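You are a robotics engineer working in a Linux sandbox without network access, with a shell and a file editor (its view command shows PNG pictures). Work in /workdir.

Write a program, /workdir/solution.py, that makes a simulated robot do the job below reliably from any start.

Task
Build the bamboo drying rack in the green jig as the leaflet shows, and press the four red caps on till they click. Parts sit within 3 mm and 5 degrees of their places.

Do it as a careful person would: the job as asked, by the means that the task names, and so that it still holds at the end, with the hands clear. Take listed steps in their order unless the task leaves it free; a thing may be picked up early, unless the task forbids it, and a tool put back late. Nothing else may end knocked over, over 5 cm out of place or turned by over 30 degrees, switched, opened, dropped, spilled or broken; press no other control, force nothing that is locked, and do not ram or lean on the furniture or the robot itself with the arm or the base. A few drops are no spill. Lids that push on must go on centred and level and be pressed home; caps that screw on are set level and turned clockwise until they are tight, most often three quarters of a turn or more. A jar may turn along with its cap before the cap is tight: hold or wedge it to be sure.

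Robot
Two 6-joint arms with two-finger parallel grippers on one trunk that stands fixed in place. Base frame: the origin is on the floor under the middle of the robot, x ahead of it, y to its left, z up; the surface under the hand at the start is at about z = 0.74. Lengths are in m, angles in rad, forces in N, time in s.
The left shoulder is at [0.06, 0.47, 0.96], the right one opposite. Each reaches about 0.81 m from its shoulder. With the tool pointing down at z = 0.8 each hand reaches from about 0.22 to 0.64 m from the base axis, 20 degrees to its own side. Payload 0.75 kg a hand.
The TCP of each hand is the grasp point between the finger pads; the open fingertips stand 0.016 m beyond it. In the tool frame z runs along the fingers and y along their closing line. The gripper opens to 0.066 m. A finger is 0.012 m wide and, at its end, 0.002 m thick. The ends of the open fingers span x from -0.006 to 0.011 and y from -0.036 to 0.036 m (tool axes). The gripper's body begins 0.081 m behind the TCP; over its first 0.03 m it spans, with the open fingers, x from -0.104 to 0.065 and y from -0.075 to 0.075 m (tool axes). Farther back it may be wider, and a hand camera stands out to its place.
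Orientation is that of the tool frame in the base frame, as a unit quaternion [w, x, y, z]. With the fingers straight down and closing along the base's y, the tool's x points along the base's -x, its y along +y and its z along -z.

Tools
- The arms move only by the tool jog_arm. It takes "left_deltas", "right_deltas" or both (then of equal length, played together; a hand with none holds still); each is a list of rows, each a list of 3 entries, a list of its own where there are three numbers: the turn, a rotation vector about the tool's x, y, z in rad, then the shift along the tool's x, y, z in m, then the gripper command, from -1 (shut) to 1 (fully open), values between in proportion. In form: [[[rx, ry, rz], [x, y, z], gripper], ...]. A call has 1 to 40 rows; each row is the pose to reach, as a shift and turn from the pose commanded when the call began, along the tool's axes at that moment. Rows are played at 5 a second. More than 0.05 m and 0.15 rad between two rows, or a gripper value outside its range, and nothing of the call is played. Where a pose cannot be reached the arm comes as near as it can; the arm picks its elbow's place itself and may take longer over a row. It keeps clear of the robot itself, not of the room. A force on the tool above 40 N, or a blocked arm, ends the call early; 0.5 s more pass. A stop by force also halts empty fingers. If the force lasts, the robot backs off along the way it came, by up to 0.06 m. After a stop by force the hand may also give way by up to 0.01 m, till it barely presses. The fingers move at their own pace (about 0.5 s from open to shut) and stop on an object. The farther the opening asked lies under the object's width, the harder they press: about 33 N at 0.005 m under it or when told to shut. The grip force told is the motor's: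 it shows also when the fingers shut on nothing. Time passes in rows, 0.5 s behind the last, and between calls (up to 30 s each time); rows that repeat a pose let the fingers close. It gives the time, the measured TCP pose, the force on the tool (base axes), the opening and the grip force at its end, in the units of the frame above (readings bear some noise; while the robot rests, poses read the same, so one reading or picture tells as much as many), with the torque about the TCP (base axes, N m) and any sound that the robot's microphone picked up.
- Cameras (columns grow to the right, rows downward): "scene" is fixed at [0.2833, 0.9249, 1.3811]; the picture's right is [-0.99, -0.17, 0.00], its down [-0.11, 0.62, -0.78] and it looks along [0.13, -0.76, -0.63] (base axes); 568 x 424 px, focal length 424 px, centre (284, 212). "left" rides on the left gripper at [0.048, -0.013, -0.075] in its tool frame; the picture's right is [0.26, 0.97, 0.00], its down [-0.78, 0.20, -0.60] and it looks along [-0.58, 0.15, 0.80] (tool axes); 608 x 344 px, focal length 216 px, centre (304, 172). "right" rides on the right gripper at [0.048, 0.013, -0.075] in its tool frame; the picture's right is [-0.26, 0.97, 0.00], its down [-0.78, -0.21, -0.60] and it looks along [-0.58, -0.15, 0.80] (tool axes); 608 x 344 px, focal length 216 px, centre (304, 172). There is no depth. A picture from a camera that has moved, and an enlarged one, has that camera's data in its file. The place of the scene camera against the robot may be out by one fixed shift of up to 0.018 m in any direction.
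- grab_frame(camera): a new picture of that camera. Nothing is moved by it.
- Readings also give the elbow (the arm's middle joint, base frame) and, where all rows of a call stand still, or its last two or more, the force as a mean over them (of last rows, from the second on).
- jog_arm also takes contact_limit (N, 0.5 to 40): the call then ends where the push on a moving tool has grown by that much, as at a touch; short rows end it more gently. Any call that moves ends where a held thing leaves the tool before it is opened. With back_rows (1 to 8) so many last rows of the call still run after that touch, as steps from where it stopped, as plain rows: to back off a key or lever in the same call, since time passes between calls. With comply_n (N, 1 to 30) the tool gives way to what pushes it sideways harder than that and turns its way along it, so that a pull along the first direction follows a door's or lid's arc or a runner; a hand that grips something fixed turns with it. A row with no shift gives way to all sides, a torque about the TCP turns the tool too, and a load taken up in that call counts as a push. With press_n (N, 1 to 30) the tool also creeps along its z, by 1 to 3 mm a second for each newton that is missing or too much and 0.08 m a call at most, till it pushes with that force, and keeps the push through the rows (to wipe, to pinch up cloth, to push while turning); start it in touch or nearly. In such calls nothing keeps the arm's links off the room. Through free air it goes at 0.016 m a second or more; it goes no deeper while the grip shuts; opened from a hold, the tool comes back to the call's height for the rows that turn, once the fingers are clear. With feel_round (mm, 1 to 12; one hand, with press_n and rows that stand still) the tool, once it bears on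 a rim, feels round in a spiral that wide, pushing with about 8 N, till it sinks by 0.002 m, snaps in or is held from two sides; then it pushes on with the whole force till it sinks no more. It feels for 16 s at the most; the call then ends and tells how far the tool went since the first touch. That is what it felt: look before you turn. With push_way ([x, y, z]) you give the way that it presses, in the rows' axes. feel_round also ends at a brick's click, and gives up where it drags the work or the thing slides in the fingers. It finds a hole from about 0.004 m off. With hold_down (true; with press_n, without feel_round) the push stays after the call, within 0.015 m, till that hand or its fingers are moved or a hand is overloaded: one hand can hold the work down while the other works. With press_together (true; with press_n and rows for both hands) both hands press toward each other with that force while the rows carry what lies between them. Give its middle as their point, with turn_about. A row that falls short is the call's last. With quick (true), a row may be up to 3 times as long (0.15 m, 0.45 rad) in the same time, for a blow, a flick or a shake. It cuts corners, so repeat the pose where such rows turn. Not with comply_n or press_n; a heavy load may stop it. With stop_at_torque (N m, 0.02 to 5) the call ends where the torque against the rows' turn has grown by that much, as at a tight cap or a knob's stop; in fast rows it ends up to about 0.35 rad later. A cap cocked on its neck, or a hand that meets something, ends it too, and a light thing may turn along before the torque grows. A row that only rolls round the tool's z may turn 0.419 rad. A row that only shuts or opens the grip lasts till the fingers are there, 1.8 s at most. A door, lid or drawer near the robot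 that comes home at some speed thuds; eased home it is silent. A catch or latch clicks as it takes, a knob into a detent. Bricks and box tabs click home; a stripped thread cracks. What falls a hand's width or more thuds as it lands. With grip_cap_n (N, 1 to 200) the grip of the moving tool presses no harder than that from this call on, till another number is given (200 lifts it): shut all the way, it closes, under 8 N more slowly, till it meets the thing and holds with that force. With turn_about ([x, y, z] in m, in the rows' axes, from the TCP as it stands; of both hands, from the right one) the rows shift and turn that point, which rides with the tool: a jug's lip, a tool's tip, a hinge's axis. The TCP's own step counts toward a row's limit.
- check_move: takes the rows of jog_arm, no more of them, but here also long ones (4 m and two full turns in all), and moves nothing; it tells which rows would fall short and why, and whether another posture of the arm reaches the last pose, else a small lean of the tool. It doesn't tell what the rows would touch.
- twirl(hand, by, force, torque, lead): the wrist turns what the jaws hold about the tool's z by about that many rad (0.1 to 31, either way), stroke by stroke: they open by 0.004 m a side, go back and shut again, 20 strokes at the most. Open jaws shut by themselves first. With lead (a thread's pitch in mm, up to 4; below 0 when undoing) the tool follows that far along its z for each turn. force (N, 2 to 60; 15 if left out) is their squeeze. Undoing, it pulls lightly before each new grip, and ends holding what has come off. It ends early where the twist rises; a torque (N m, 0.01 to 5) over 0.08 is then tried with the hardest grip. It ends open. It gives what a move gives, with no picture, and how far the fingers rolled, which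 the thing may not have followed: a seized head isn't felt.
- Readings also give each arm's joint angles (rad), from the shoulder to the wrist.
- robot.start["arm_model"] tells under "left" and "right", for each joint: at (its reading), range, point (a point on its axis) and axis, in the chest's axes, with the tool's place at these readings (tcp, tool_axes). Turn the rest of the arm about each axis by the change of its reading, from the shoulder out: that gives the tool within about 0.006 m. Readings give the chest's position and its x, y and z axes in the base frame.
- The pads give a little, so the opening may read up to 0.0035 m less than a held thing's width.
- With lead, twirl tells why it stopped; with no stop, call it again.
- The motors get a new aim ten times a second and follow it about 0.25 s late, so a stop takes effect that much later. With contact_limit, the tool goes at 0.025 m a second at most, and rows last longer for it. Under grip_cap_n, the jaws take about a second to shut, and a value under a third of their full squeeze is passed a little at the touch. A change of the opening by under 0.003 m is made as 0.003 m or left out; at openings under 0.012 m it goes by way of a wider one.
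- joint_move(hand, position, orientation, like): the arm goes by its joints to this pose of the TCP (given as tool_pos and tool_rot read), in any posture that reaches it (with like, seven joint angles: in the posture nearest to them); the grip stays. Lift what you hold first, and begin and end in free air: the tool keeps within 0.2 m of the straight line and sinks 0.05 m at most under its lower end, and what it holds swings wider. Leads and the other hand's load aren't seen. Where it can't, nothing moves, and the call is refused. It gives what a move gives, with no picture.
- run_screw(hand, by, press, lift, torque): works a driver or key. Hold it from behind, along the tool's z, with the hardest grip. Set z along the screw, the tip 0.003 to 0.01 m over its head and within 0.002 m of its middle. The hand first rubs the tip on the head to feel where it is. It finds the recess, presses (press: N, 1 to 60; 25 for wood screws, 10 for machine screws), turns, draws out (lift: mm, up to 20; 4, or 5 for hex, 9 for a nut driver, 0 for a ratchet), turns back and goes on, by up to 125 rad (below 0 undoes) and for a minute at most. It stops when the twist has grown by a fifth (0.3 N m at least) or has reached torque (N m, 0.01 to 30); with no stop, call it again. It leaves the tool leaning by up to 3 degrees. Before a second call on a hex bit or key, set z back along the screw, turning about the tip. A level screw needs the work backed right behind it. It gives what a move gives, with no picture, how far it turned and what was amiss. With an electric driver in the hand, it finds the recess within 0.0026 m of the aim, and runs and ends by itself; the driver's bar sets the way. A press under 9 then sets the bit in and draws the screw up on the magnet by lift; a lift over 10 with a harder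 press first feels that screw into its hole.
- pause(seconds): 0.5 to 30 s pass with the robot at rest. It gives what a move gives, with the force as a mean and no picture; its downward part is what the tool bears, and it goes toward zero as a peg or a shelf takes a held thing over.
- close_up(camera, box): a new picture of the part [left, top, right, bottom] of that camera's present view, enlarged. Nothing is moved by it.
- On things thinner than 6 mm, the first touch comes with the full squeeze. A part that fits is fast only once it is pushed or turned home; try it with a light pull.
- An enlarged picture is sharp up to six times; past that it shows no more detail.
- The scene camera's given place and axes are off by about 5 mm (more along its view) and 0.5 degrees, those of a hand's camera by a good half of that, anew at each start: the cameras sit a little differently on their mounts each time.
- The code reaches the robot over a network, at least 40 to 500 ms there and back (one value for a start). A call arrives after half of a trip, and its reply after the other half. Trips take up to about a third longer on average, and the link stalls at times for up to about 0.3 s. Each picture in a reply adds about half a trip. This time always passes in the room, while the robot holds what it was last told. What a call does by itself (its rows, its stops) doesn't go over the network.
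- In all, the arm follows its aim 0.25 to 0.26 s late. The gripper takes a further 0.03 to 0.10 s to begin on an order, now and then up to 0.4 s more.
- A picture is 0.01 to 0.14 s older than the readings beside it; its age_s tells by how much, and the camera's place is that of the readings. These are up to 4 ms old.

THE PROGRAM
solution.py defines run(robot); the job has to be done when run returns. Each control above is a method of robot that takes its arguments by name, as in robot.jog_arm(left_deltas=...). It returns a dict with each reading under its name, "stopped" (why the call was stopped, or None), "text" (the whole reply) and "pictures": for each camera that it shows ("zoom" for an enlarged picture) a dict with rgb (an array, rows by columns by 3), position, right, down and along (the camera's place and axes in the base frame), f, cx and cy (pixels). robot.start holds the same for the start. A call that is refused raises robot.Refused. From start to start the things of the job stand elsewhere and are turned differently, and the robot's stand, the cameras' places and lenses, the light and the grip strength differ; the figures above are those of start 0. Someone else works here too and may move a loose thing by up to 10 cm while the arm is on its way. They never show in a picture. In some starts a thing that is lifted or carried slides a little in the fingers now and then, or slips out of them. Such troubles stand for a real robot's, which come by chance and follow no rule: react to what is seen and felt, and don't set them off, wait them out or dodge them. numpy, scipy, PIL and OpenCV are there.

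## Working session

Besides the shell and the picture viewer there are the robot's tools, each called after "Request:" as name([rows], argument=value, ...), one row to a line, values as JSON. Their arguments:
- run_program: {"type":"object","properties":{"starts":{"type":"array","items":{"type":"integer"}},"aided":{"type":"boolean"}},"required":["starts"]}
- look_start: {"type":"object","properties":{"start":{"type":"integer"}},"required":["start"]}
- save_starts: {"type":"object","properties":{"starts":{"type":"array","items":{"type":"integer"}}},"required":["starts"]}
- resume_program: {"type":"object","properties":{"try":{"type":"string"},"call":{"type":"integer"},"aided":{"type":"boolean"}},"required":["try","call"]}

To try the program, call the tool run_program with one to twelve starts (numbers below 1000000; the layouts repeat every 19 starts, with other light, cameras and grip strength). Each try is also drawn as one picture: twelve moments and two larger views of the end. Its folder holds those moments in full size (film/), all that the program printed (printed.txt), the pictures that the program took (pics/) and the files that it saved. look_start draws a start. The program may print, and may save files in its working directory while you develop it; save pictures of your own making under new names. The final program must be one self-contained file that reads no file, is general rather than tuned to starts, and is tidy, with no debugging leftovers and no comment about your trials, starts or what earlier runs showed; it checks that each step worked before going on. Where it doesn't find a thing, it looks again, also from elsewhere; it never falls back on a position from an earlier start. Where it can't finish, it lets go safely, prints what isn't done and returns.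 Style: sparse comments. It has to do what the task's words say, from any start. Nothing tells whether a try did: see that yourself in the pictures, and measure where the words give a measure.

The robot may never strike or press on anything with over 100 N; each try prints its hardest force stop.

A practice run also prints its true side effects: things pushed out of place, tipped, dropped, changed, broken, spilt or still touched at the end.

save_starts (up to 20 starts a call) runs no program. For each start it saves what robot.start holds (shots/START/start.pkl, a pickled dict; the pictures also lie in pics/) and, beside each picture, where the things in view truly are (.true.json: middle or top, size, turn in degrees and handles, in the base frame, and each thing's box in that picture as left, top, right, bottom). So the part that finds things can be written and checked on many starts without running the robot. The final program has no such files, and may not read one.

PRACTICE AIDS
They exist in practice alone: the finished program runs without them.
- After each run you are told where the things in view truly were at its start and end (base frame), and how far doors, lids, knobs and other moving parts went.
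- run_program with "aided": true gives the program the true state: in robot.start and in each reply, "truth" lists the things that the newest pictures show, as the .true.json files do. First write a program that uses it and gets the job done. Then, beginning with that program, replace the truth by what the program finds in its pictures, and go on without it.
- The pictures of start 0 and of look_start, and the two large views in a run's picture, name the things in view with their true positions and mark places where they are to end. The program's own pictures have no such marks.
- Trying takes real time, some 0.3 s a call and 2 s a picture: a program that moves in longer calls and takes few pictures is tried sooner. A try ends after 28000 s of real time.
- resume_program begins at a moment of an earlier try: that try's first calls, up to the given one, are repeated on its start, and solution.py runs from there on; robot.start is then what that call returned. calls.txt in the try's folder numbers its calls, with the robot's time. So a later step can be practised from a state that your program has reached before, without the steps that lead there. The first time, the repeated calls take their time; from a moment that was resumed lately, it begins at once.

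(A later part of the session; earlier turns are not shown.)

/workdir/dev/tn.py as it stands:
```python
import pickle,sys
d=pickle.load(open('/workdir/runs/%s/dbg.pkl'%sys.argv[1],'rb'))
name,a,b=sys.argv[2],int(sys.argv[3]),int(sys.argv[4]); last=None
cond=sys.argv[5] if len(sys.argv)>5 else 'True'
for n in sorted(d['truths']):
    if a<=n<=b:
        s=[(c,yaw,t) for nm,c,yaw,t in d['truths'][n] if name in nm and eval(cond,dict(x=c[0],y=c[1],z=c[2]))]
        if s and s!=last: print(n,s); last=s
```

```bash
cd /workdir; cat dev/src/g_bench.py dev/src/f_calib.py
```

```text
LOOK_TURNS = [(yaw, lean) for yaw in np.arange(-12, 12) * np.pi / 12 for lean in np.arange(-0.3, 0.65, 0.15)]
LOOK_ROTATIONS = np.array([tool_turn(*turn) for turn in LOOK_TURNS])
LOOK_SIGHTS = unit(np.array([(x, y, 1) for x in (-0.15, -0.3, -0.5, -0.8) for y in (-0.4, 0, 0.4)]))


class Bench(Eyes):
    """Keeps track of the parts."""

    def __init__(self, robot):
        super().__init__(robot)
        self.parts = []
        self.bearers = {}
        self.views = []
        self.missed = []

    @property
    def clear_height(self):
        return self.table + 0.125

    def things(self, *without):
        return [(JIG, self.jig)] + [(part.shape, part.T) for part in self.parts if part not in without]

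    def placed(self, kind):
        return [part for part in self.parts if part.kind == kind and part.placed]

    def loose(self, kind):
        return [part for part in self.parts if part.kind == kind and not part.placed]

    def on_jig(self, T):
        return (np.abs(apply(inv(self.jig), T[:3, 3])) < JIG.bounds[1])[:2].all()

    def lookout(self, arm, points, side, distance, yaw, earlier):
        """The best tool pose to see the points from: about that far to that side, and away from the earlier views."""
        first, lens = self.robot.start["pictures"][arm.hand], arm.lens()
        centre, size = np.array([first["cx"], first["cy"]]), np.array(first["rgb"].shape[1::-1])
        free = unhidden(lens, OPEN, first["f"], centre, size)
        turn, sight, far = (a.ravel() for a in np.meshgrid(np.arange(len(LOOK_TURNS)), np.arange(len(LOOK_SIGHTS)),
                                                           [0.85, 1, 1.2, 1.5, 1.9]))
        T = np.tile(np.eye(4), (len(turn), 1, 1))
        T[:, :3, :3] = R = LOOK_ROTATIONS[turn]
        back = -np.einsum("nij,nj->ni", R, LOOK_SIGHTS[sight])
        T[:, :3, 3] = p = points.mean(0) + back * distance * far[:, None] - R @ lens[:3, 3]
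        effort = arm.effort(T)
        fine = np.isfinite(effort) & (p[:, 2] > self.table + 0.115) & (arm.side * p[:, 1] > -0.2)
        fine &= (p[:, 0] > 0.18) & (p[:, 0] < self.jig[0, 3] + 0.2)
        T, turn, back, far, effort = T[fine], turn[fine], back[fine], far[fine], effort[fine]
        X = apply(inv(lens), (points - T[:, None, :3, 3]) @ T[:, :3, :3])
        uv = (first["f"] * X[..., :2] / np.maximum(X[..., 2:], 1e-3) + centre).astype(int)
        inside = ((uv > 8) & (uv < size - 8)).all(-1)
        uv *= inside[..., None]
        shown = (inside & (free[uv[..., 1], uv[..., 0]] > 0)).mean(1)
        yaws, leans = np.array(LOOK_TURNS)[turn].T
        cost = 1.2 * np.log(far) + 2 * norm(back - unit(np.array(side)), axis=1) - 5 * shown + 0.1 * effort
        cost += 0.25 * np.abs(wrap(yaws - yaw)) + 0.2 * np.abs(leans)
        for view in earlier:
            cost += 3 * np.exp(-(norm(back - unit(view.T[:3, 3] - points.mean(0)), axis=1) / 0.3) ** 2)
        for i in np.argsort(cost)[:200]:
            if arm.posture(T[i]) is not None:
                return T[i]
        raise Trouble("a place is out of sight")

    def look(self, arm, points, side=(0, 0, 1), distance=0.22, yaw=None, earlier=()):
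        self.take_over(arm)
        goal = self.lookout(arm, points, side, distance, heading(arm.tool) + np.pi if yaw is None else yaw, earlier)
        arm.opening = OPEN
        self.travel(arm, goal, self.clear_height)
        return self.frame(arm, points, 22)

    def look_twice(self, arm, points, across, distance, yaw=None):
        first = self.look(arm, points, [0, 0, 1] - 0.35 * across, distance, yaw)
        return [first, self.look(arm, points, [0, 0, 1] + 0.35 * across, distance, yaw, [first])]

    def look_down(self, x, y, half, arm=None):
        arm = arm or self.arms["left" if y > 0 else "right"]
        steps = np.linspace(-half, half, 6)
        points = np.array([(x + dx, y + dy, self.table + 0.01) for dx in steps for dy in steps])
        return self.look(arm, points, distance=2.4 * half, yaw=0)

    def scan(self, wide):
        """Pictures of the whole table and their chart; places that the fingers hid are looked at again."""
        x, y = self.jig[:2, 3]
        columns = np.array([0.56, 0.33, 0.11, -0.11, -0.33, -0.56] if wide else [0.44, 0.22, 0, -0.22, -0.44])
        rows = (-0.07, 0.08, 0.23) if wide else (-0.01, 0.2)
        views = [self.look_down(x + dx, y + dy, 0.14)
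                 for i, dy in enumerate(columns) for dx in rows[::(-1) ** i]]
        chart = Chart((x - 0.24, y - 0.68), (0.64, 1.32), self.table + 0.014, 0.003)
        for view in views:
            chart.add(view)
        wanted = (np.abs(chart.points[..., :2] - [x + 0.09, y]) < [0.21, 0.52]).all(-1)
        for _ in range(4):
            blind = cv2.blur((wanted & (chart.weight < 0.05)).astype(np.float32), (15, 15))
            if blind.max() < 0.05:
                break
            spot = chart.points.reshape(-1, 3)[blind.argmax()]
            wanted &= norm(chart.points - spot, axis=-1) > 0.04
            with suppress(Trouble):
                views.append(self.look_down(*spot[:2], 0.08))
                chart.add(views[-1])
        return views, chart

    def misses(self, part):
        """How often a close look has found no such part at that place on the table."""
        return sum(kind == part.kind and overlap(T, part.T, kind) and not self.on_jig(T) for kind, T in self.missed)

    def list_parts(self, kind, guesses, views, most_misses):
        """Adds the parts that the views bear out; those that lie tipped, or where none was found before, come last."""
        def suspicion(part):
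            return abs(quarters(part.T)) + 2 * self.misses(part)

        wanted = COUNTS[kind] - len(self.placed(kind))
        for guess in guesses:
            if sum(not suspicion(part) for part in self.loose(kind)) == wanted:
                break
            known = self.placed(kind) + self.loose(kind)
            beyond = guess[0, 3] > self.jig[0, 3] + (0.24 if kind == "slat" else 0.38)
            if beyond or any(overlap(part.T, guess, kind) for part in known):
                continue
            T = confirm(kind, guess, views, self.things(), 1 * MM, (4 if kind in THIN else 1.5) * MM)
            if T is None or any(overlap(part.T, T, kind) for part in known) or self.misses(Part(kind, T)) > most_misses:
                continue
            if kind != "slat" or self.on_jig(T) or stands_out(views, SHAPES[kind], T, self.things()):
                self.parts.append(Part(kind, T))
        for part in sorted(self.loose(kind), key=suspicion)[wanted:]:
            self.parts.remove(part)

    def survey(self, wide=False, expected=()):
        """Lists the loose parts anew."""
        views, chart = self.scan(wide)
        expected = list(expected) + [(part.kind, part.T) for part in self.parts if not part.placed]
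        self.parts = [part for part in self.parts if part.placed]
        for kind, shape in SHAPES.items():
            guesses = [T for name, T in expected if name == kind]
            guesses += [settled(shape, T, self.things()) for T in candidates(chart, kind, self.table)]
            self.list_parts(kind, guesses, views, np.inf if wide else 1)
        for kind in THIN:
            level = [part.T for part in self.loose(kind) if (np.abs(part.T[2, :2]) < [0.03, 0.1]).all()]
            self.bearers.setdefault(kind, [T for T in level if T[2, 3] > self.table + 0.008])
        trace("survey", self, chart, views)

    def views_of(self, arm, part, yaw=None):
        shape = part.shape
        points = apply(part.T, np.vstack([shape.core, shape.pegs, shape.bounds, shape.bounds * [1, -1, 1]]))
        across = unit(np.cross([0, 0, 1], part.T[:3, 0]))
        if part.kind == "cap":
            points = part.middle + 0.025 * np.array([(1, 0, 0), (-1, 0, 0), (0, 1, 0), (0, -1, 0), (0, 0, 0)])
        if part.kind == "cap" and quarters(part.T) % 2 == 0:
            across = unit(np.cross([0, 0, 1], part.middle - arm.shoulder))
        self.views = self.look_twice(arm, points, across, 0.2 if shape.length < 0.25 else 0.23, yaw)
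        return self.views

    def measure(self, part, views, *guesses, slack=MM):
        for guess in (part.T, *guesses):
            T = confirm(part.kind, guess, views, self.things(part), slack, (1.5 if part.kind == "cap" else 4) * MM)
            if T is not None:
                part.T = T
                return
        self.missed.append((part.kind, part.T))
        raise Trouble(f"a {part.kind} is not where it was expected")

    def anchor(self, view, *without, held=()):
        """The small shift by which the jig and the rack lie off in this view; the view is corrected by it."""
        riders = [(part.shape, part.T) for part in self.parts if part.placed and part not in without]
        hiding = [(part.shape, part.T) for part in self.parts if not part.placed or part in without] + list(held)
        spread = np.r_[[1.5 * MM] * 3, [0.15 * DEG] * 3]
        fit = Fit(JIG, self.jig, [view], spread, nearby(hiding, self.jig), (4, 2, 1), riders=riders)
        off = fit.T @ inv(self.jig)
        view.T = inv(off) @ view.T
        return off

# ---------------------------------------------------------------- looking

FREE_SPREAD = np.r_[[0.03] * 3, [0.1] * 3]
ON_PLATE = np.array([(x, y, 0) for x in np.linspace(-0.09, 0.09, 15) for y in np.linspace(-0.09, 0.09, 15)])
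AROUND_PLATE = np.array([(x, y, -PLATE_HEIGHT) for x in np.linspace(-0.14, 0.16, 31) for y in np.linspace(-0.2, 0.2, 41)
                         if abs(x) > 0.125 or abs(y) > 0.165])


def tool_turn(yaw, lean):
    """Fingers down, leaning toward the heading yaw; the hand's camera looks that way too."""
    return rz(yaw) @ ry(-lean) @ DOWN


class Eyes:
    """Finds the jig, calibrates both arms on it and chooses where to look from."""

    def __init__(self, robot):
        self.robot = robot
        self.arms = {hand: Arm(robot, hand) for hand in HANDS}
        self.table = 0.74
        self.jig = None
        self.sightings = []

    def nearest_arm(self, point):
        return min(self.arms.values(), key=lambda arm: norm(arm.shoulder - point))

    def park(self, arm):
        spot = arm.shoulder + [0.24, arm.side * 0.02, 0.1]
        if norm(arm.tool[:3, 3] - spot) > 0.04:
            self.travel(arm, pose(DOWN, spot), self.table + 0.16)

    def take_over(self, arm):
        self.park(self.arms["right" if arm.hand == "left" else "left"])

    def travel(self, arm, goal, height, pace=0.035):
        """Moves to the goal, no lower than the height on the way."""
        here, goals = arm.tool, []
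        if norm(goal[:2, 3] - here[:2, 3]) > 0.03 or norm(rotvec(goal[:3, :3] @ here[:3, :3].T)) > 0.3:
            goals = [arm.raised(T, height) for T in (here, goal) if T[2, 3] < height - 0.005]
        arm.move(*goals, goal, pace=pace)

    def viewpoint(self, arm, target, yaw, lean, distance, sight):
        """The tool pose from which the camera sees the target in that direction, or None."""
        R = tool_turn(yaw, lean)
        T = pose(R, target - R @ (unit(np.array(sight)) * distance + arm.mount[:3, 3]))
        if T[2, 3] < self.table + 0.11 or not 0.2 < T[0, 3] < self.jig[0, 3] + 0.16 or arm.side * T[1, 3] < -0.12:
            return None
        return T if arm.posture(T) is not None and arm.stretch(T) < arm.span - 0.02 else None

    def frame(self, arm, points, margin=14):
        """A picture enlarged on the points."""
        first = self.robot.start["pictures"][arm.hand]
        size = np.array(first["rgb"].shape[1::-1])
        X = apply(inv(arm.tool @ arm.lens()), points)
        X = X[X[:, 2] > 0.02]
        if not len(X):
            return arm.picture()
        uv = first["f"] * X[:, :2] / X[:, 2:] + [first["cx"], first["cy"]]
        lo, hi = np.clip(uv.min(0) - margin, 0, size), np.clip(uv.max(0) + margin, 0, size)
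        share = max(((hi - lo) / size).max(), 0.2)
        if share > 0.9:
            return arm.picture()
        lo = np.clip((lo + hi - share * size) / 2, 0, size * (1 - share))
        return arm.picture(np.r_[lo, lo + share * size])

    def spot_jig(self, view):
        """How well and where the view shows the plate, whatever its colour cast."""
        found = []
        for view.tint in TINTS:
            chart = Chart((0.0, -0.9), (1.0, 1.8), self.table + PLATE_HEIGHT, 0.008)
            chart.add(view)
            score, turned = chart.rectangles(chart.evidence(PLATE), 0.23, 0.31, 0.03, np.arange(-90, 90, 3) * DEG)
            at = np.unravel_index(score.argmax(), score.shape)
            found.append((score[at], pose(rz(turned[at]), chart.points[at])))
        return max(found, key=lambda f: f[0])

    def find_jig(self):
        best = 0.3
        for arm in self.arms.values():
            for y in (0.15, 0.35, 0):
                self.take_over(arm)
                self.travel(arm, pose(DOWN, (0.3, arm.side * y, self.table + 0.33)), self.table + 0.2)
                score, T = self.spot_jig(arm.picture())
                trace("spot", score, T)
                if score > best:
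                    best, self.jig = score, T
                if best > 0.5:
                    return
        if self.jig is None:
            raise Missing("the green jig was not found")

    def sight_jig(self, view, guess, reaches):
        """Measures the jig's pose in the view, and the camera's colour cast on its plate and the table around it."""
        colour = view.sample(apply(guess, ON_PLATE)).clip(1)
        if len(colour) < 30:
            return None
        view.tint = PLATE_COLOUR / np.median(colour / colour[:, 1:2], axis=0)
        fit = Fit(JIG, guess, [view], FREE_SPREAD, reaches=reaches)
        if fit.share < 0.6 or fit.support < 100:
            return None
        colour = view.sample(apply(fit.T, AROUND_PLATE)) * view.tint + 8
        if len(colour) > 100:
            view.tint[0] *= np.clip(TABLE_REDNESS / np.median(colour[:, 0] / colour[:, 1]), 0.95, 1.05)
        floor = np.diag(np.r_[[0.15 * MM] * 3, [0.03 * DEG] * 3] ** 2)
        return view, inv(view.T) @ fit.T, np.linalg.cholesky(np.linalg.inv(fit.covariance + floor)).T

    def adjust(self):
        """Solves for the jig's pose and both arms' errors from all sightings."""
        arms = list(self.arms.values())

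        def unpack(v):
            cals = {arm.hand: CAL_MEAN + CAL_SPREAD * v[4 + 16 * i:20 + 16 * i] for i, arm in enumerate(arms)}
            return pose(rz(v[3] / 100), v[:3] / 100), cals

        def misses(v):
            jig, cals = unpack(v)
            out = [v[4:]]
            for view, seen, weight in self.sightings:
                cal = cals[view.arm.hand]
                e = weight @ untwist(inv(jig) @ view.tool(cal) @ view.arm.lens(cal) @ seen)
                out.append(e * (1 + e @ e / 25) ** -0.25)
            return np.concatenate(out)

        v = np.concatenate([100 * self.jig[:3, 3], [100 * heading(self.jig)]]
                           + [(arm.cal - CAL_MEAN) / CAL_SPREAD for arm in arms])
        result = least_squares(misses, v, max_nfev=8, ftol=1e-3)
        self.jig, cals = unpack(result.x)
        for arm in arms:
            arm.cal = cals[arm.hand]
            arm.tint = np.median([view.tint for view, *_ in self.sightings if view.arm is arm] or [arm.tint], axis=0)
        self.table = self.jig[2, 3] - PLATE_HEIGHT
        trace("adjust", self, result)

    def calibration_poses(self, arm, count):
        random = np.random.default_rng(0)
        options = []
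        for _ in range(1500):
            yaw, lean = -arm.side * random.uniform(-0.6, 2.0), random.uniform(-0.45, 0.6)
            target = apply(self.jig, np.r_[random.uniform(-0.04, 0.04, 2), 0])
            distance, sight = random.uniform(0.22, 0.55), (-0.42, random.uniform(-0.1, 0.1), 0.9)
            T = self.viewpoint(arm, target, yaw, lean, distance, sight)
            if T is not None:
                options.append((T, arm.posture(T) * [2, 1.5, 1.5, 1.5, 1, 0.7], norm(T[:3, 3] - target)))
            if len(options) == 120:
                break
        if not options:
            raise Trouble("the jig is out of sight")
        chosen = [min(options, key=lambda o: abs(o[2] - 0.3) + norm(rotvec(o[0][:3, :3] @ DOWN)) / 5)]
        while len(chosen) < count:
            chosen.append(max(options, key=lambda o: min(norm(o[1] - c[1]) for c in chosen) / (0.15 + o[2])))
        tour = [chosen.pop(0)]
        while chosen:
            tour.append(chosen.pop(int(np.argmin([norm(c[1] - tour[-1][1]) for c in chosen]))))
        return [T for T, _, _ in tour]

    def calibrate(self):
        corners = np.array([(x, y, 0) for x in (-0.115, 0.115) for y in (-0.155, 0.155)])
        views = []
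        for arm in sorted(self.arms.values(), key=lambda a: norm(a.shoulder - self.jig[:3, 3])):
            self.take_over(arm)
            seen = 0
            for T in self.calibration_poses(arm, 12):
                self.travel(arm, T, self.table + 0.12)
                view = self.frame(arm, apply(self.jig, corners), 14 if seen > 1 else 45)
                views.append(view)
                sighting = self.sight_jig(view, self.jig, (12, 6, 3, 1.5)) if seen else None
                sighting = sighting or self.sight_jig(view, self.spot_jig(view)[1], (25, 15, 8, 4, 2, 1.5))
                if sighting:
                    self.sightings.append(sighting)
                    seen += 1
                    if seen in (1, 2, 4, 7):
                        self.adjust()
            if seen < 4:
                raise Trouble(f"the {arm.hand} camera could not make out the jig")
        self.adjust()
        for view in views:
            view.update()
        self.sightings = [s for s in (self.sight_jig(view, self.jig, (3, 1.5)) for view in views) if s]
        self.adjust()
```

```bash
cd /workdir; python dev/tn.py 052_start1072 "cap" 1098 1140 2>&1 | cut -c1-200 | tail -70; cat dev/show.py | head -40
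```

```text
1098 [([0.484, 0.436, 0.803], 159.0, 0), ([0.334, 0.436, 0.803], 74.0, 0), ([0.485, 0.193, 0.803], 66.0, 0), ([0.548, -0.171, 0.749], 88.0, 0)]
1115 [([0.484, 0.436, 0.803], 159.0, 0), ([0.334, 0.436, 0.803], 74.0, 0), ([0.485, 0.193, 0.803], 66.0, 0), ([0.549, -0.168, 0.749], 87.0, 1)]
1117 [([0.484, 0.436, 0.803], 159.0, 0), ([0.334, 0.436, 0.803], 74.0, 0), ([0.485, 0.193, 0.803], 66.0, 0), ([0.547, -0.169, 0.838], 87.0, 2)]
1118 [([0.484, 0.436, 0.803], 159.0, 0), ([0.334, 0.436, 0.803], 74.0, 0), ([0.485, 0.193, 0.803], 66.0, 0), ([0.333, 0.199, 0.866], 164.0, 1)]
1121 [([0.484, 0.436, 0.803], 159.0, 0), ([0.334, 0.436, 0.803], 74.0, 0), ([0.485, 0.193, 0.803], 66.0, 0), ([0.337, 0.195, 0.837], 164.0, 1)]
1124 [([0.484, 0.436, 0.803], 159.0, 0), ([0.334, 0.436, 0.803], 74.0, 0), ([0.485, 0.193, 0.803], 66.0, 0), ([0.333, 0.191, 0.827], 164.0, 9)]
1125 [([0.484, 0.436, 0.803], 159.0, 0), ([0.334, 0.436, 0.803], 74.0, 0), ([0.485, 0.193, 0.803], 66.0, 0), ([0.332, 0.189, 0.824], 164.0, 13)]
1127 [([0.484, 0.436, 0.803], 159.0, 0), ([0.334, 0.436, 0.803], 74.0, 0), ([0.485, 0.193, 0.803], 66.0, 0), ([0.331, 0.187, 0.816], 165.0, 13)]
1129 [([0.484, 0.436, 0.803], 159.0, 0), ([0.334, 0.436, 0.803], 74.0, 0), ([0.486, 0.194, 0.803], 66.0, 0), ([0.328, 0.183, 0.807], 165.0, 14)]
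1130 [([0.484, 0.436, 0.803], 159.0, 0), ([0.334, 0.436, 0.803], 74.0, 0), ([0.486, 0.194, 0.803], 66.0, 0), ([0.328, 0.183, 0.806], 165.0, 14)]
1132 [([0.484, 0.436, 0.803], 159.0, 0), ([0.334, 0.437, 0.803], 74.0, 0), ([0.486, 0.194, 0.803], 66.0, 0), ([0.328, 0.183, 0.805], 165.0, 13)]
1136 [([0.484, 0.436, 0.803], 159.0, 0), ([0.334, 0.437, 0.803], 74.0, 0), ([0.486, 0.194, 0.803], 66.0, 0), ([0.327, 0.181, 0.803], 166.0, 0)]
# usage: show.py RUN fit ids... [c = class map]
exec(open('/workdir/dev/lib.py').read())
def load_run(run):
    run='/workdir/runs/'+run
    d=pickle.load(open(run+'/dbg.pkl','rb'))
    files=[f for f in sorted(glob.glob(run+'/pics/*.png'),key=lambda f:int(os.path.basename(f).split('_')[0])) if not os.path.basename(f).startswith('000')]
    d['file']=dict(zip(sorted(d['views']),files)); d['cache']={}
    return d
def get_view(d,n,T=None):
    v=d['views'][n]; w=View.__new__(View)
    w.rgb=cv2.imread(d['file'][n])[...,::-1].copy(); w.f=v['f']; w.centre=v['centre']; w.T=v['T'] if T is None else T; w.size=np.array(w.rgb.shape[1::-1]); w.n=n
    w.arm=None; w.tint=np.ones(3) if v['tint'] is None else v['tint']; w.free=np.ones(w.rgb.shape[:2],np.uint8)
    if v['hand']:
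        w.arm=FakeArm(); w.arm.tint=v['tint']; w.free=unhidden(v['lens'],v['gap'],w.f,w.centre,w.size)
    return w
def shape_of(n): return JIG if n=='jig' else SHAPES[n]
if __name__=='__main__':
    d=load_run(sys.argv[1]); ims=[]; cm='c' in sys.argv
    for a in sys.argv[2:]:
        if a=='c': continue
        if a[0]=='#': ims.append(get_view(d,int(a[1:])).rgb); continue
        f=d['fits'][int(a)]
        for (n,T,_,_),m,e in zip(f['views'],f['matches'],f['errors']):
            im=overlay(get_view(d,n,T),shape_of(f['pieces'][0][0]),shift(*e[:3])@f['T'],(None,m),cm=cm)
            cv2.putText(im,'%s #%d'%(a,n),(4,14),0,.5,(255,255,255)); ims.append(im)
    save(ims,cols=2 if len(ims)<5 else 3,scale=1 if len(ims)<5 else .8)
```

```bash
cd /workdir; python dev/show.py 052_start1072 609 610 611 613 614 615 621 628 c; echo done
```

```text
done
```

View /workdir/pics/a.png

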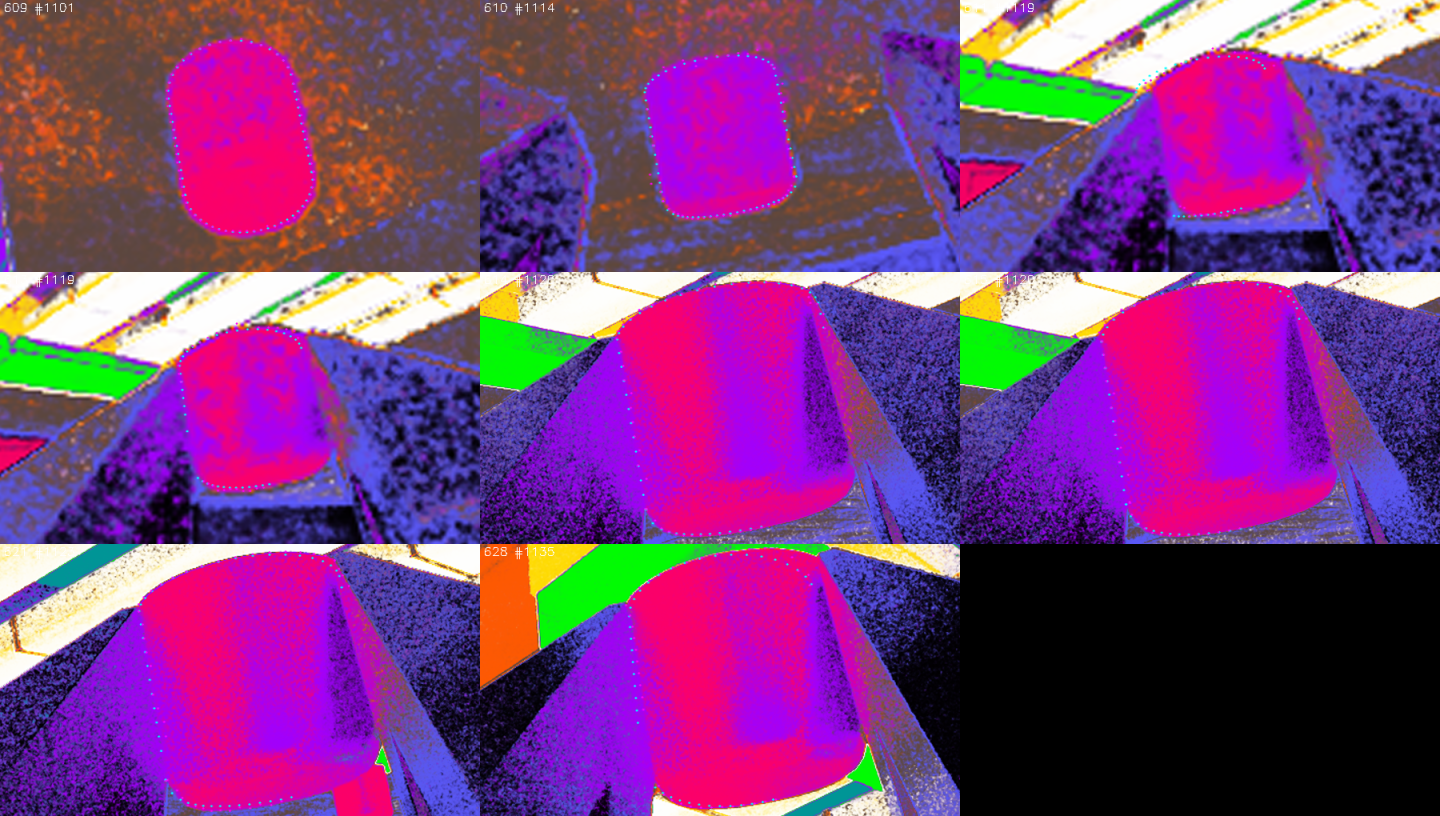

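```bash
cd /workdir; python dev/show.py 052_start1072 609 610 611 613 614 615 621 622 628; cat dev/src/d_colour.py; cat dev/src/e_vision.py
```

```text
# ---------------------------------------------------------------- colours

PLATE_COLOUR = np.array([0.75, 1, 0.77])
TABLE_REDNESS = 1.285
TINTS = np.exp([(red, 0, blue) for red in np.arange(-2, 3) * 0.12 for blue in np.arange(-2, 3) * 0.1])
# Material; mean and spread of log red/green, log blue/green and log green; how the two ratios go together.
COLOURS = [
    (TABLE, (0.23, -0.29, 4.4), (0.02, 0.026, 0.4), -0.2),
    (TABLE, (0.26, -0.33, 4.2), (0.024, 0.03, 0.6), -0.4),
    (PLATE, (-0.27, -0.24, 4.7), (0.045, 0.025, 0.5), 0.5),
    (WALL, (0.19, -0.22, 4.1), (0.035, 0.035, 0.45), -0.4),
    (FOOT, (0.335, -0.42, 4.3), (0.034, 0.06, 0.45), -0.7),
    (RAIL, (0.26, -0.62, 4.7), (0.03, 0.09, 0.4), -0.6),
    (RAIL, (0.18, -0.64, 5.41), (0.045, 0.08, 0.06), 0),
    (PALE, (0.19, -0.45, 4.9), (0.028, 0.045, 0.35), -0.6),
    (PALE, (0.1, -0.35, 5.42), (0.06, 0.07, 0.09), -0.8),
    (PALE, (0.02, -0.2, 5.55), (0.05, 0.1, 0.04), 0),
    (COVER, (-0.02, -0.63, 4.85), (0.028, 0.11, 0.4), 0.3),
    (CAP, (0.96, -0.21, 4.1), (0.16, 0.07, 0.5), 0),
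    (CAP, (0.58, -0.1, 4.95), (0.13, 0.04, 0.16), -0.5),
    (CAP, (0.25, -0.12, 5.33), (0.09, 0.035, 0.1), -0.5),
    (FINGER, (0.03, -0.07, 3.7), (0.04, 0.05, 0.55), -0.4),
]


def likeness(rgb, tint):
    """How likely each colour is to be each material; the tint undoes the camera's colour cast."""
    c = (rgb * tint + 8).astype(np.float32)
    light = np.log(c[..., 1])
    red, blue = np.log(c[..., 0]) - light, np.log(c[..., 2]) - light
    grain = (1.5 / c[..., 1]) ** 2
    like = np.zeros(light.shape + (OTHER + 1,), np.float32)
    like[..., OTHER] = 4
    for material, mean, spread, link in COLOURS:
        a, b = red - mean[0], blue - mean[1]
        aa, bb, ab = spread[0] ** 2 + grain, spread[1] ** 2 + grain, link * spread[0] * spread[1]
        det = aa * bb - ab * ab
        far = (a * a * bb + b * b * aa - 2 * a * b * ab) / det + ((light - mean[2]) / spread[2]) ** 2
        like[..., material] += (1 + far / 7) ** -5 / np.sqrt(det) / spread[2]
    like /= like.sum(-1, keepdims=True)
    like[..., DOWEL] = like[..., PALE] + like[..., RAIL]
    return like

# ---------------------------------------------------------------- pictures

PLAIN = 0.04


def camera_pose(picture):
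    return pose(square(np.array([picture["right"], picture["down"], picture["along"]]).T), picture["position"])


def unhidden(lens, gap, f, centre, size):
    """The pixels that the fingers leave free."""
    free = np.ones(size[::-1], np.uint8)
    for side in (-1, 1):
        for hull in FINGER_HULLS:
            X = apply(inv(lens), (hull + [0, gap / 2, 0]) * [1, side, 1])
            outline = cv2.convexHull((f * X[:, :2] / np.maximum(X[:, 2:], 1e-3) + centre).astype(np.int32))
            cv2.fillConvexPoly(free, outline, 0)
            cv2.polylines(free, [outline], True, 0, int(2 + f / 70))
    return free


class View:
    """A picture with its camera's true pose and the pixels that the fingers leave free."""

    def __init__(self, picture, arm):
        self.rgb, self.arm = np.asarray(picture["rgb"]), arm
        self.f, self.centre = picture["f"], np.array([picture["cx"], picture["cy"]]) - 0.5
        self.size = np.array(self.rgb.shape[1::-1])
        self.q = arm.solve(camera_pose(picture) @ inv(arm.mount), arm.q)[0]
        self.load, self.gap = arm.load(self.q), arm.gap
        self.update()
        trace("view", self)

    def tool(self, cal=None):
        return self.arm.fk(self.q + self.arm.bend(self.load, self.arm.cal if cal is None else cal))

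    def update(self):
        self.T, self.tint = self.tool() @ self.arm.lens(), self.arm.tint
        self.free = unhidden(self.arm.lens(), self.gap, self.f, self.centre, self.size)

    def likeness(self, rgb):
        return likeness(rgb, self.tint)

    def pixels(self, X):
        return self.f * X[..., :2] / np.maximum(X[..., 2:], 1e-3) + self.centre

    def project(self, P):
        return self.pixels(apply(inv(self.T), P))

    def rays(self, uv):
        return np.c_[(uv - self.centre) / self.f, np.ones(len(uv))] @ self.T[:3, :3].T

    def clear(self, uv):
        inside = ((uv >= 1) & (uv < self.size - 2)).all(-1)
        ij = np.where(inside[..., None], uv + 0.5, 0).astype(int)
        return inside & (self.free[ij[..., 1], ij[..., 0]] > 0)

    def shows(self, P):
        X = apply(inv(self.T), P)
        return self.clear(self.pixels(X)) & (X[..., 2] > 0.02)

    def colours(self, uv):
        return cv2.remap(self.rgb, uv.astype(np.float32), None, cv2.INTER_LINEAR,
                         borderMode=cv2.BORDER_REPLICATE).astype(np.float32)

    def sample(self, P):
        """The colours of those points that show."""
        return self.colours(self.project(P)[None])[0, self.shows(P)]

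    def cast(self, uv, things):
        """What each pixel should show: its depth, and its material plus SHADED on a steep face."""
        rays = self.rays(uv)
        depth, face = np.full(len(uv), np.inf), np.full(len(uv), TABLE)
        for shape, T in things:
            eye, local = apply(inv(T), self.T[:3, 3]), rays @ T[:3, :3]
            near = np.flatnonzero(shape.may_hit(eye, local))
            if len(near):
                d, material, shaded = shape.cast(eye, local[near], T[2, :3])
                face[near] = np.where(d < depth[near], material + SHADED * shaded, face[near])
                depth[near] = np.minimum(d, depth[near])
        return depth, face


def visible(view, P, D, T, things):
    """Those edge points that show in the view, with their pixels and the normals there."""
    X = apply(inv(view.T) @ T, P)
    uv = view.pixels(X)
    keep = np.flatnonzero((X[:, 2] > 0.02) & view.clear(uv))
    keep = keep[view.cast(uv[keep], things)[0] > X[keep, 2] - 0.6 * MM]
    along = unit(view.project(apply(T, P[keep] + 1e-4 * D[keep])) - uv[keep])
    return P[keep], uv[keep], along[:, ::-1] * [-1, 1], view.f / X[keep, 2]


def profiles(view, uv, normal, reach):
    s = np.arange(-reach - 3, reach + 3.01, 0.5)
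    grid = uv[:, None] + normal[:, None] * s[:, None]
    along = normal[:, None, ::-1] * [-1, 1]
    return s[6:-6], sum(view.colours(grid + k * along) for k in (-1, 0, 1)) / 3, view.clear(grid)


def peaks(s, score, strength, least):
    """Where each row of the score is highest, refined on the strength."""
    rows = np.arange(len(score))
    crest = np.zeros(score.shape, bool)
    crest[:, 1:-1] = (strength[:, 1:-1] >= strength[:, :-2]) & (strength[:, 1:-1] >= strength[:, 2:])
    score = score * crest
    j = np.clip((score * np.exp(-0.5 * (s / s[-1]) ** 2)).argmax(1), 1, len(s) - 2)
    a, b, c = (strength[rows, j + k] for k in (-1, 0, 1))
    return s[j] + 0.25 * np.clip((a - c) / (a - 2 * b + c - 1e-6), -2, 2), score[rows, j] > least


def match_outline(view, shape, T, things, reach):
    P, uv, normal, scale = visible(view, *shape.outline(apply(inv(T), view.T[:3, 3])), T, things)
    if not len(P):
        return P, uv, normal, np.zeros(0, bool)
    pixels = int(np.clip(reach * np.median(scale), 3, 45))
    offsets = np.array([-pixels - 2.5, -2.5, -0.25, 0.25, 2.5, pixels + 2.5])
    probes = (uv + normal * offsets[:, None, None]).reshape(-1, 2)
    depth, face = (a.reshape(6, -1) for a in view.cast(probes, things))
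    own = np.abs(depth - view.f / scale) < 0.7 * MM + 3 / scale
    alone = view.cast(probes[2 * len(P):4 * len(P)], [(shape, T)])[0].reshape(2, -1)
    own[2:4] |= np.isfinite(alone) & (alone <= depth[2:4]) & np.isinf(alone[::-1])
    rank = own * (1 + (face < SHADED) + 2 * np.isin(face, (PLATE, PALE, DOWEL)))
    rank[(face == PLATE) & (shape is JIG)] = 5
    flip = rank[3] > rank[2]
    level = apply(inv(T), view.T[:3, 3] + view.rays(probes) * np.minimum(depth, 9).reshape(-1, 1))[:, 2].reshape(6, -1)
    face, level = np.where(flip, face[::-1], face), np.where(flip, level[::-1], level)
    normal = np.where(flip[:, None], -normal, normal)
    inner, outer = face[2], face[3]
    crease = outer == inner + SHADED
    keep = (inner != outer) & (face[1] == inner) & (rank[2:4].max(0) > 0) & (inner != TABLE)
    keep &= (inner < SHADED) | (face[0] == inner) & (outer != inner - SHADED)
    keep &= np.where(crease, level[3] < P[:, 2], face[4] % SHADED == outer % SHADED)
    keep &= view.clear(uv + 3 * normal) & view.clear(uv - 3 * normal)
    P, uv, normal, inner, crease = P[keep], uv[keep], normal[keep], inner[keep], crease[keep]
    if not len(P):
        return P, uv, normal, np.zeros(0, bool)
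    s, colour, clear = profiles(view, uv, normal, pixels)
    like = view.likeness(colour)
    material = inner[:, None] % SHADED
    mine = np.take_along_axis(like, material[..., None], 2)[..., 0]
    # Glare makes a rail, and strong glare a cover, look as pale as a slat.
    glared = (material == RAIL) | (material == COVER) & (colour[..., 1] > 230)
    mine = np.array([mine, mine + like[..., PALE] * glared])
    light = np.log(colour[..., 1] + 10)
    slope = norm(colour[:, 8:-4] - colour[:, 4:-8], axis=2) / (norm(colour[:, 6:-6], axis=2) + 30)
    darker = np.clip((light[:, 1:-11] - light[:, 11:-1]) / 0.4, 0, 1) * crease[:, None]
    differs = np.maximum(1 - mine[..., 11:-1], darker) - like[:, 11:-1, FINGER]
    brown = like[:, 1:-11, [TABLE, FOOT, DOWEL]].sum(2) * np.isin(inner, (FOOT, DOWEL))[:, None]
    plain = 0.4 * np.minimum(brown, 1) * np.clip(slope / PLAIN - 1, 0, 1)
    fits = np.maximum((mine[..., 1:-11] * differs).max(0), plain) * clear[:, 1:-11] * clear[:, 11:-1]
    at, good = peaks(s, np.sqrt(slope) * fits * (fits > 0.15), slope, 0.04)
    use = good | (inner < SHADED)
    return P[use], (uv + normal * at[:, None])[use], normal[use], good[use]


def match_mark(view, mark, is_hole, T, things, reach):
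    """Matches the rim of a hole or the dark line of a bamboo node."""
    P, uv, normal, scale = visible(view, *mark, T, things)
    if len(P) < 5 or scale.min() < 1200:
        return P[:0], uv[:0], normal[:0], np.zeros(0, bool)
    if is_hole:
        middle = view.project(apply(T, mark[0].mean(0)))
        normal = normal * np.sign(((uv - middle) * normal).sum(1))[:, None]
    s, colour, clear = profiles(view, uv, normal, int(np.clip(reach * np.median(scale), 3, 20)))
    light = np.log(colour[..., 1] + 10)
    if is_hole:
        strength = light[:, 8:-4] - light[:, 4:-8]
        strength = strength * colour[:, 6:-6, 1] / colour[..., 1].max(1, keepdims=True).clip(1)
    else:
        light = cv2.GaussianBlur(light, (0, 0), max(0.8, np.median(scale) * 0.8 * MM), sigmaY=0.01)
        strength = np.minimum(light[:, :-12], light[:, 12:]) - light[:, 6:-6]
    at, good = peaks(s, strength * clear[:, 6:-6], strength, 0.08 if is_hole else 0.025)
    use = good | clear[:, len(s) // 2:len(s) // 2 + 13].all(1) & (not is_hole)
    return P[use], (uv + normal * at[:, None])[use], normal[use], good[use]


class Fit:
    """The pose of a shape that best explains some views, given a guess and its spread along the shape's axes.

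    The spread is that of the pivot. Each camera may be off by the slack, and its edges may bleed a little.
    Riders move with the shape, others only hide it.
    """

    def __init__(self, shape, guess, views, spread, others=(), reaches=(6, 3, 1.5, 1), start=None,
                 slack=0.01 * MM, riders=(), pivot=(0, 0, 0)):
        pieces = [(shape, np.eye(4))] + [(rider, inv(guess) @ T) for rider, T in riders]
        prior = np.diag(np.r_[spread, [slack, slack, slack, 0.4] * len(views)] ** -2)
        lever = np.eye(len(prior))
        lever[:3, 3:6] = np.cross(np.eye(3), pivot).T
        prior = lever.T @ prior @ lever
        self.T = guess if start is None else start
        errors = np.zeros((len(views), 4))
        for reach in np.array(reaches) * MM:
            matches = [self.match(view, pieces, shift(*error[:3]) @ self.T, list(others), reach)
                       for view, error in zip(views, errors)]
            for step in range(5):
                H, g = prior.copy(), -prior @ np.r_[untwist(inv(guess) @ self.T), errors.ravel()]
                self.support = 0
                for i, (view, (P, uv, normal, bleed, _)) in enumerate(zip(views, matches)):
                    M = inv(view.T) @ shift(*errors[i, :3]) @ self.T
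                    X = apply(M, P)
                    miss = ((uv - view.pixels(X)) * normal).sum(1) - bleed * errors[i, 3]
                    scale = view.f / X[:, 2]
                    push = np.c_[normal, -(normal * X[:, :2]).sum(1) / X[:, 2]] * scale[:, None] @ M[:3, :3]
                    J = np.zeros((len(P), len(prior)))
                    J[:, :6] = np.c_[push, np.cross(P, push)]
                    J[:, 6 + 4 * i:10 + 4 * i] = np.c_[push @ self.T[:3, :3].T, bleed]
                    noise = np.hypot(0.4, 0.15 * MM * scale)
                    width = np.maximum(1.5 * noise, reach * scale * 0.55 ** (step + 1))
                    w = 1 / (1 + (miss / width) ** 2) ** 2 / noise ** 2 / (1 + len(P) / 40)
                    H += J.T @ (J * w[:, None])
                    g += J.T @ (w * miss)
                    self.support += (np.abs(miss) < 2.5 * noise).sum()
                change = np.linalg.solve(H, g)
                self.T = self.T @ twist(change[:6])
                errors += change[6:].reshape(-1, 4)
        self.share = self.support / max(sum(m[4] for m in matches), 1)
        self.covariance = np.linalg.inv(H)[:6, :6]
        trace("fit", self, pieces, views, matches, errors)

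    @staticmethod
    def match(view, pieces, T, others, reach):
        things, found = [(shape, T @ offset) for shape, offset in pieces], []
        for i, (shape, offset) in enumerate(pieces):
            everything = things + others
            kinds = [(match_outline(view, *things[i], everything, reach), 1)]
            if reach < 6 * MM:
                kinds += [(match_mark(view, mark, True, things[i][1], everything, reach), -1) for mark in shape.holes]
                kinds += [(match_mark(view, mark, False, things[i][1], everything, reach), 0) for mark in shape.nodes]
            for (P, uv, normal, good), bleed in kinds:
                found.append((apply(offset, P), uv, normal, np.full(len(P), bleed), good))
        *columns, good = (np.concatenate(column) for column in zip(*found))
        return *(column[good] for column in columns), len(good)


class Chart:
    """What the views show on a level plane: the likeness to each material, cell by cell."""

    def __init__(self, corner, size, z, cell):
        self.corner, self.cell = np.array(corner), cell
        i, j = np.mgrid[:int(size[0] / cell), :int(size[1] / cell)]
        self.points = np.dstack([corner[0] + i * cell, corner[1] + j * cell, z + 0 * i])
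        self.sum = np.zeros(i.shape + (OTHER + 1,), np.float32)
        self.weight = np.zeros(i.shape, np.float32)

    def add(self, view):
        X = apply(inv(view.T), self.points)
        uv = view.pixels(X)
        seen = view.clear(uv) & (X[..., 2] > 0.02)
        sight = view.T[:3, 3] - self.points[seen]
        steep = np.clip(sight[:, 2] / norm(sight, axis=1), 0, 1)
        like = view.likeness(view.colours(uv)[seen])
        weight = (np.minimum(view.f / X[seen, 2] / 500, 2) * steep ** 2) ** 2 * (1 - 0.9 * like[:, FINGER])
        self.sum[seen] += like * weight[:, None]
        self.weight[seen] += weight

    def evidence(self, *materials):
        return (2 * self.sum[..., list(materials)].sum(2) - self.weight) / (self.weight + 0.01)

    def rectangles(self, evidence, length, width, rim, turns):
        """For each cell, the best match with a rectangle that has a rim of something else, and its heading."""
        n = int((np.hypot(length, width) / 2 + rim) / self.cell) + 2
        x, y = np.mgrid[-n:n + 1, -n:n + 1] * self.cell
        best, turned = np.full(evidence.shape, -9.0), np.zeros(evidence.shape)
        for a in turns:
            out = np.maximum(np.abs(x * np.cos(a) + y * np.sin(a)) - length / 2,
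                             np.abs(y * np.cos(a) - x * np.sin(a)) - width / 2)
            inside, around = out < 0, (out > rim / 4) & (out < rim)
            kernel = (inside / inside.sum() - around / around.sum()).astype(np.float32) / 2
            score = cv2.filter2D(evidence, -1, kernel, borderType=cv2.BORDER_CONSTANT)
            turned[score > best] = a
            best = np.maximum(best, score)
        return best, turned
```

View /workdir/pics/a.png

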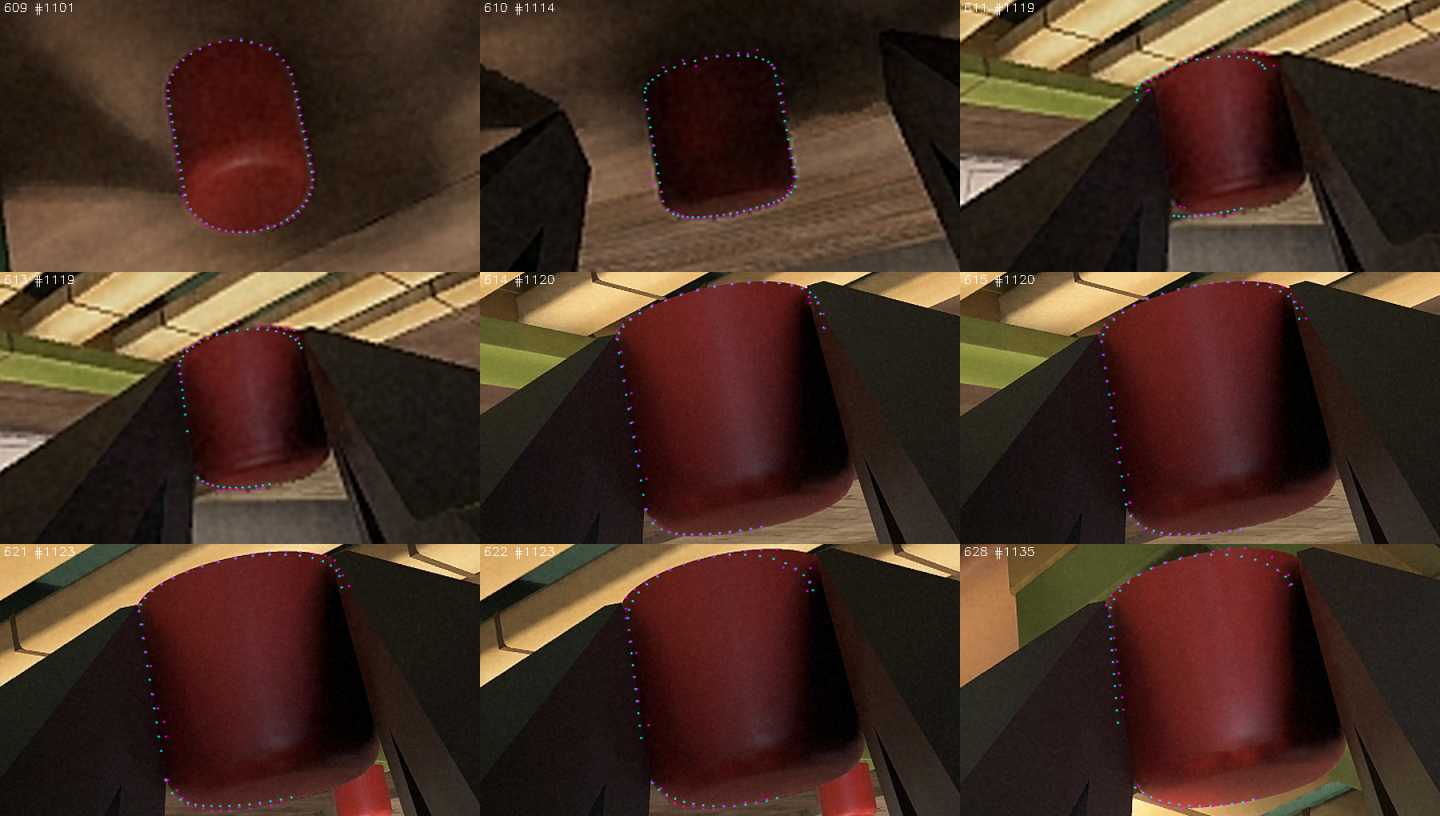

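```bash
cd /workdir; grep -E "adjust|cal " runs/052_start1072/log.txt | cut -c1-260 | tail -8; grep -nE "in_hand|LOOSE|picked|WAY" runs/052_start1072/log.txt | grep -B2 -A4 "right" | cut -c1-170 | head -70; grep -n "in_hand" -A8 dev/tail.py | head -60
```

```text
  99.2 #52 adjust 24 cost 66 [413.9 316.2 750.9] yaw 0.0 roll 0.0 pitch 0.0 [ 0.2 -0.2  0.5 -1.6 -1.5  0.8] [ 0.6 -0.  -0.6 -1.2 -1.  -4. ]
  99.2 #52 adjust 24 cost 65 [413.8 316.2 750.7] yaw 0.0 roll 0.0 pitch 0.0 [ 0.2 -0.2  0.5 -1.6 -1.5  0.8] [ 0.6 -0.  -0.6 -1.2 -1.  -4. ]
450: 913.2 #554 in_hand fit 403 [ 1.1 -0.7  0.7] mm [-0.1 -0.1  0.5] deg share 0.98 n 101
461: 925.5 #564 in_hand fit 405 [ 1.  -0.9  0.8] mm [-0.  -0.2  0.4] deg share 0.97 n 97
482: 972.8 #590 WAY relay slat [ 410.4 -106.4  753.7] yaw -0.0 roll -0.4 pitch 0.1 right cost 1.8 lean 20 at [-4.1  0.  18.1] open 0.044 -> [410.4   2.1 752.3] yaw -0.0 r
498: 993.6 #606 picked slat gap 23.0
499: 999.9 #610 in_hand fit 422 [ 1.1  2.7 -1.4] mm [ 0.8 -1.  -0.1] deg share 0.90 n 73
513:1035.2 #629 WAY direct slat [413.3   2.8 752.3] yaw -0.3 roll -2.7 pitch 0.0 left cost 0.8 lean 15 at [-3.1  0.  18. ] open 0.044 -> [414.2 231.2 776.7] yaw 0.1 roll 
527:1053.8 #643 picked slat gap 23.0
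--
951:1729.9 #1081 in_hand fit 602 [ 0.2 -1.   0. ] mm [-0.5 -0.3  0. ] deg share 1.00 n 32
960:1737.2 #1088 in_hand fit 605 [ 0.3 -1.  -0.1] mm [-0.3 -0.1  0. ] deg share 0.97 n 28
969:1759.2 #1099 WAY direct cap [ 554.5 -167.1  740.2] yaw 28.4 roll -0.0 pitch 0.0 right cost 5.3 lean 45 at [-5.   5.  20.6] open 0.044 -> [339.6 194.8 792.7] yaw 105.0
985:1778.8 #1115 picked cap gap 17.3
986:1786.5 #1119 in_hand fit 611 [1.1 0.7 0.7] mm [ 0.1 -0.1  0. ] deg share 0.53 n 16
989:1786.5 #1119 LOOSE 10 fit 613 [ 7.5  2.1 -0.7] mm [ 1.1 -7.9  0. ] deg share 0.92 n 24
992:1789.6 #1122 in_hand fit 616 [0.6 0.7 0.3] mm [ 0.2 -0.2  0. ] deg share 0.48 n 15
51:    elif kind=='in_hand': log(a[0],'fit',a[1].id,six(inv(a[2])@a[1].T),'share %.2f n %d'%(a[1].share,a[1].support))
52-    elif kind=='anchor':
53-        log('anchor',six(inv(a[1])@a[0]@a[1])); compare('sight',a[2],inv(a[0]@a[1])@a[3])
54-    elif kind=='verify':
55-        log('VERIFY',a[1].kind,a[1].placed,where(inv(a[0].jig@a[2])@a[1].T)); compare('verify',a[1],inv(a[0].jig)@a[1].T)
56-    elif kind=='way':
57-        w=a[1]
58-        if w: log('WAY',a[2],a[0].kind,where(a[0].T),w.arm.hand,'cost %.1f'%w.cost,'lean %.0f'%(np.arccos(-w.grip[2,2])/DEG),'at',w.grip[:3,3]*1e3,'open',w.opening,'->',where(w.end))
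59-_print=print
```

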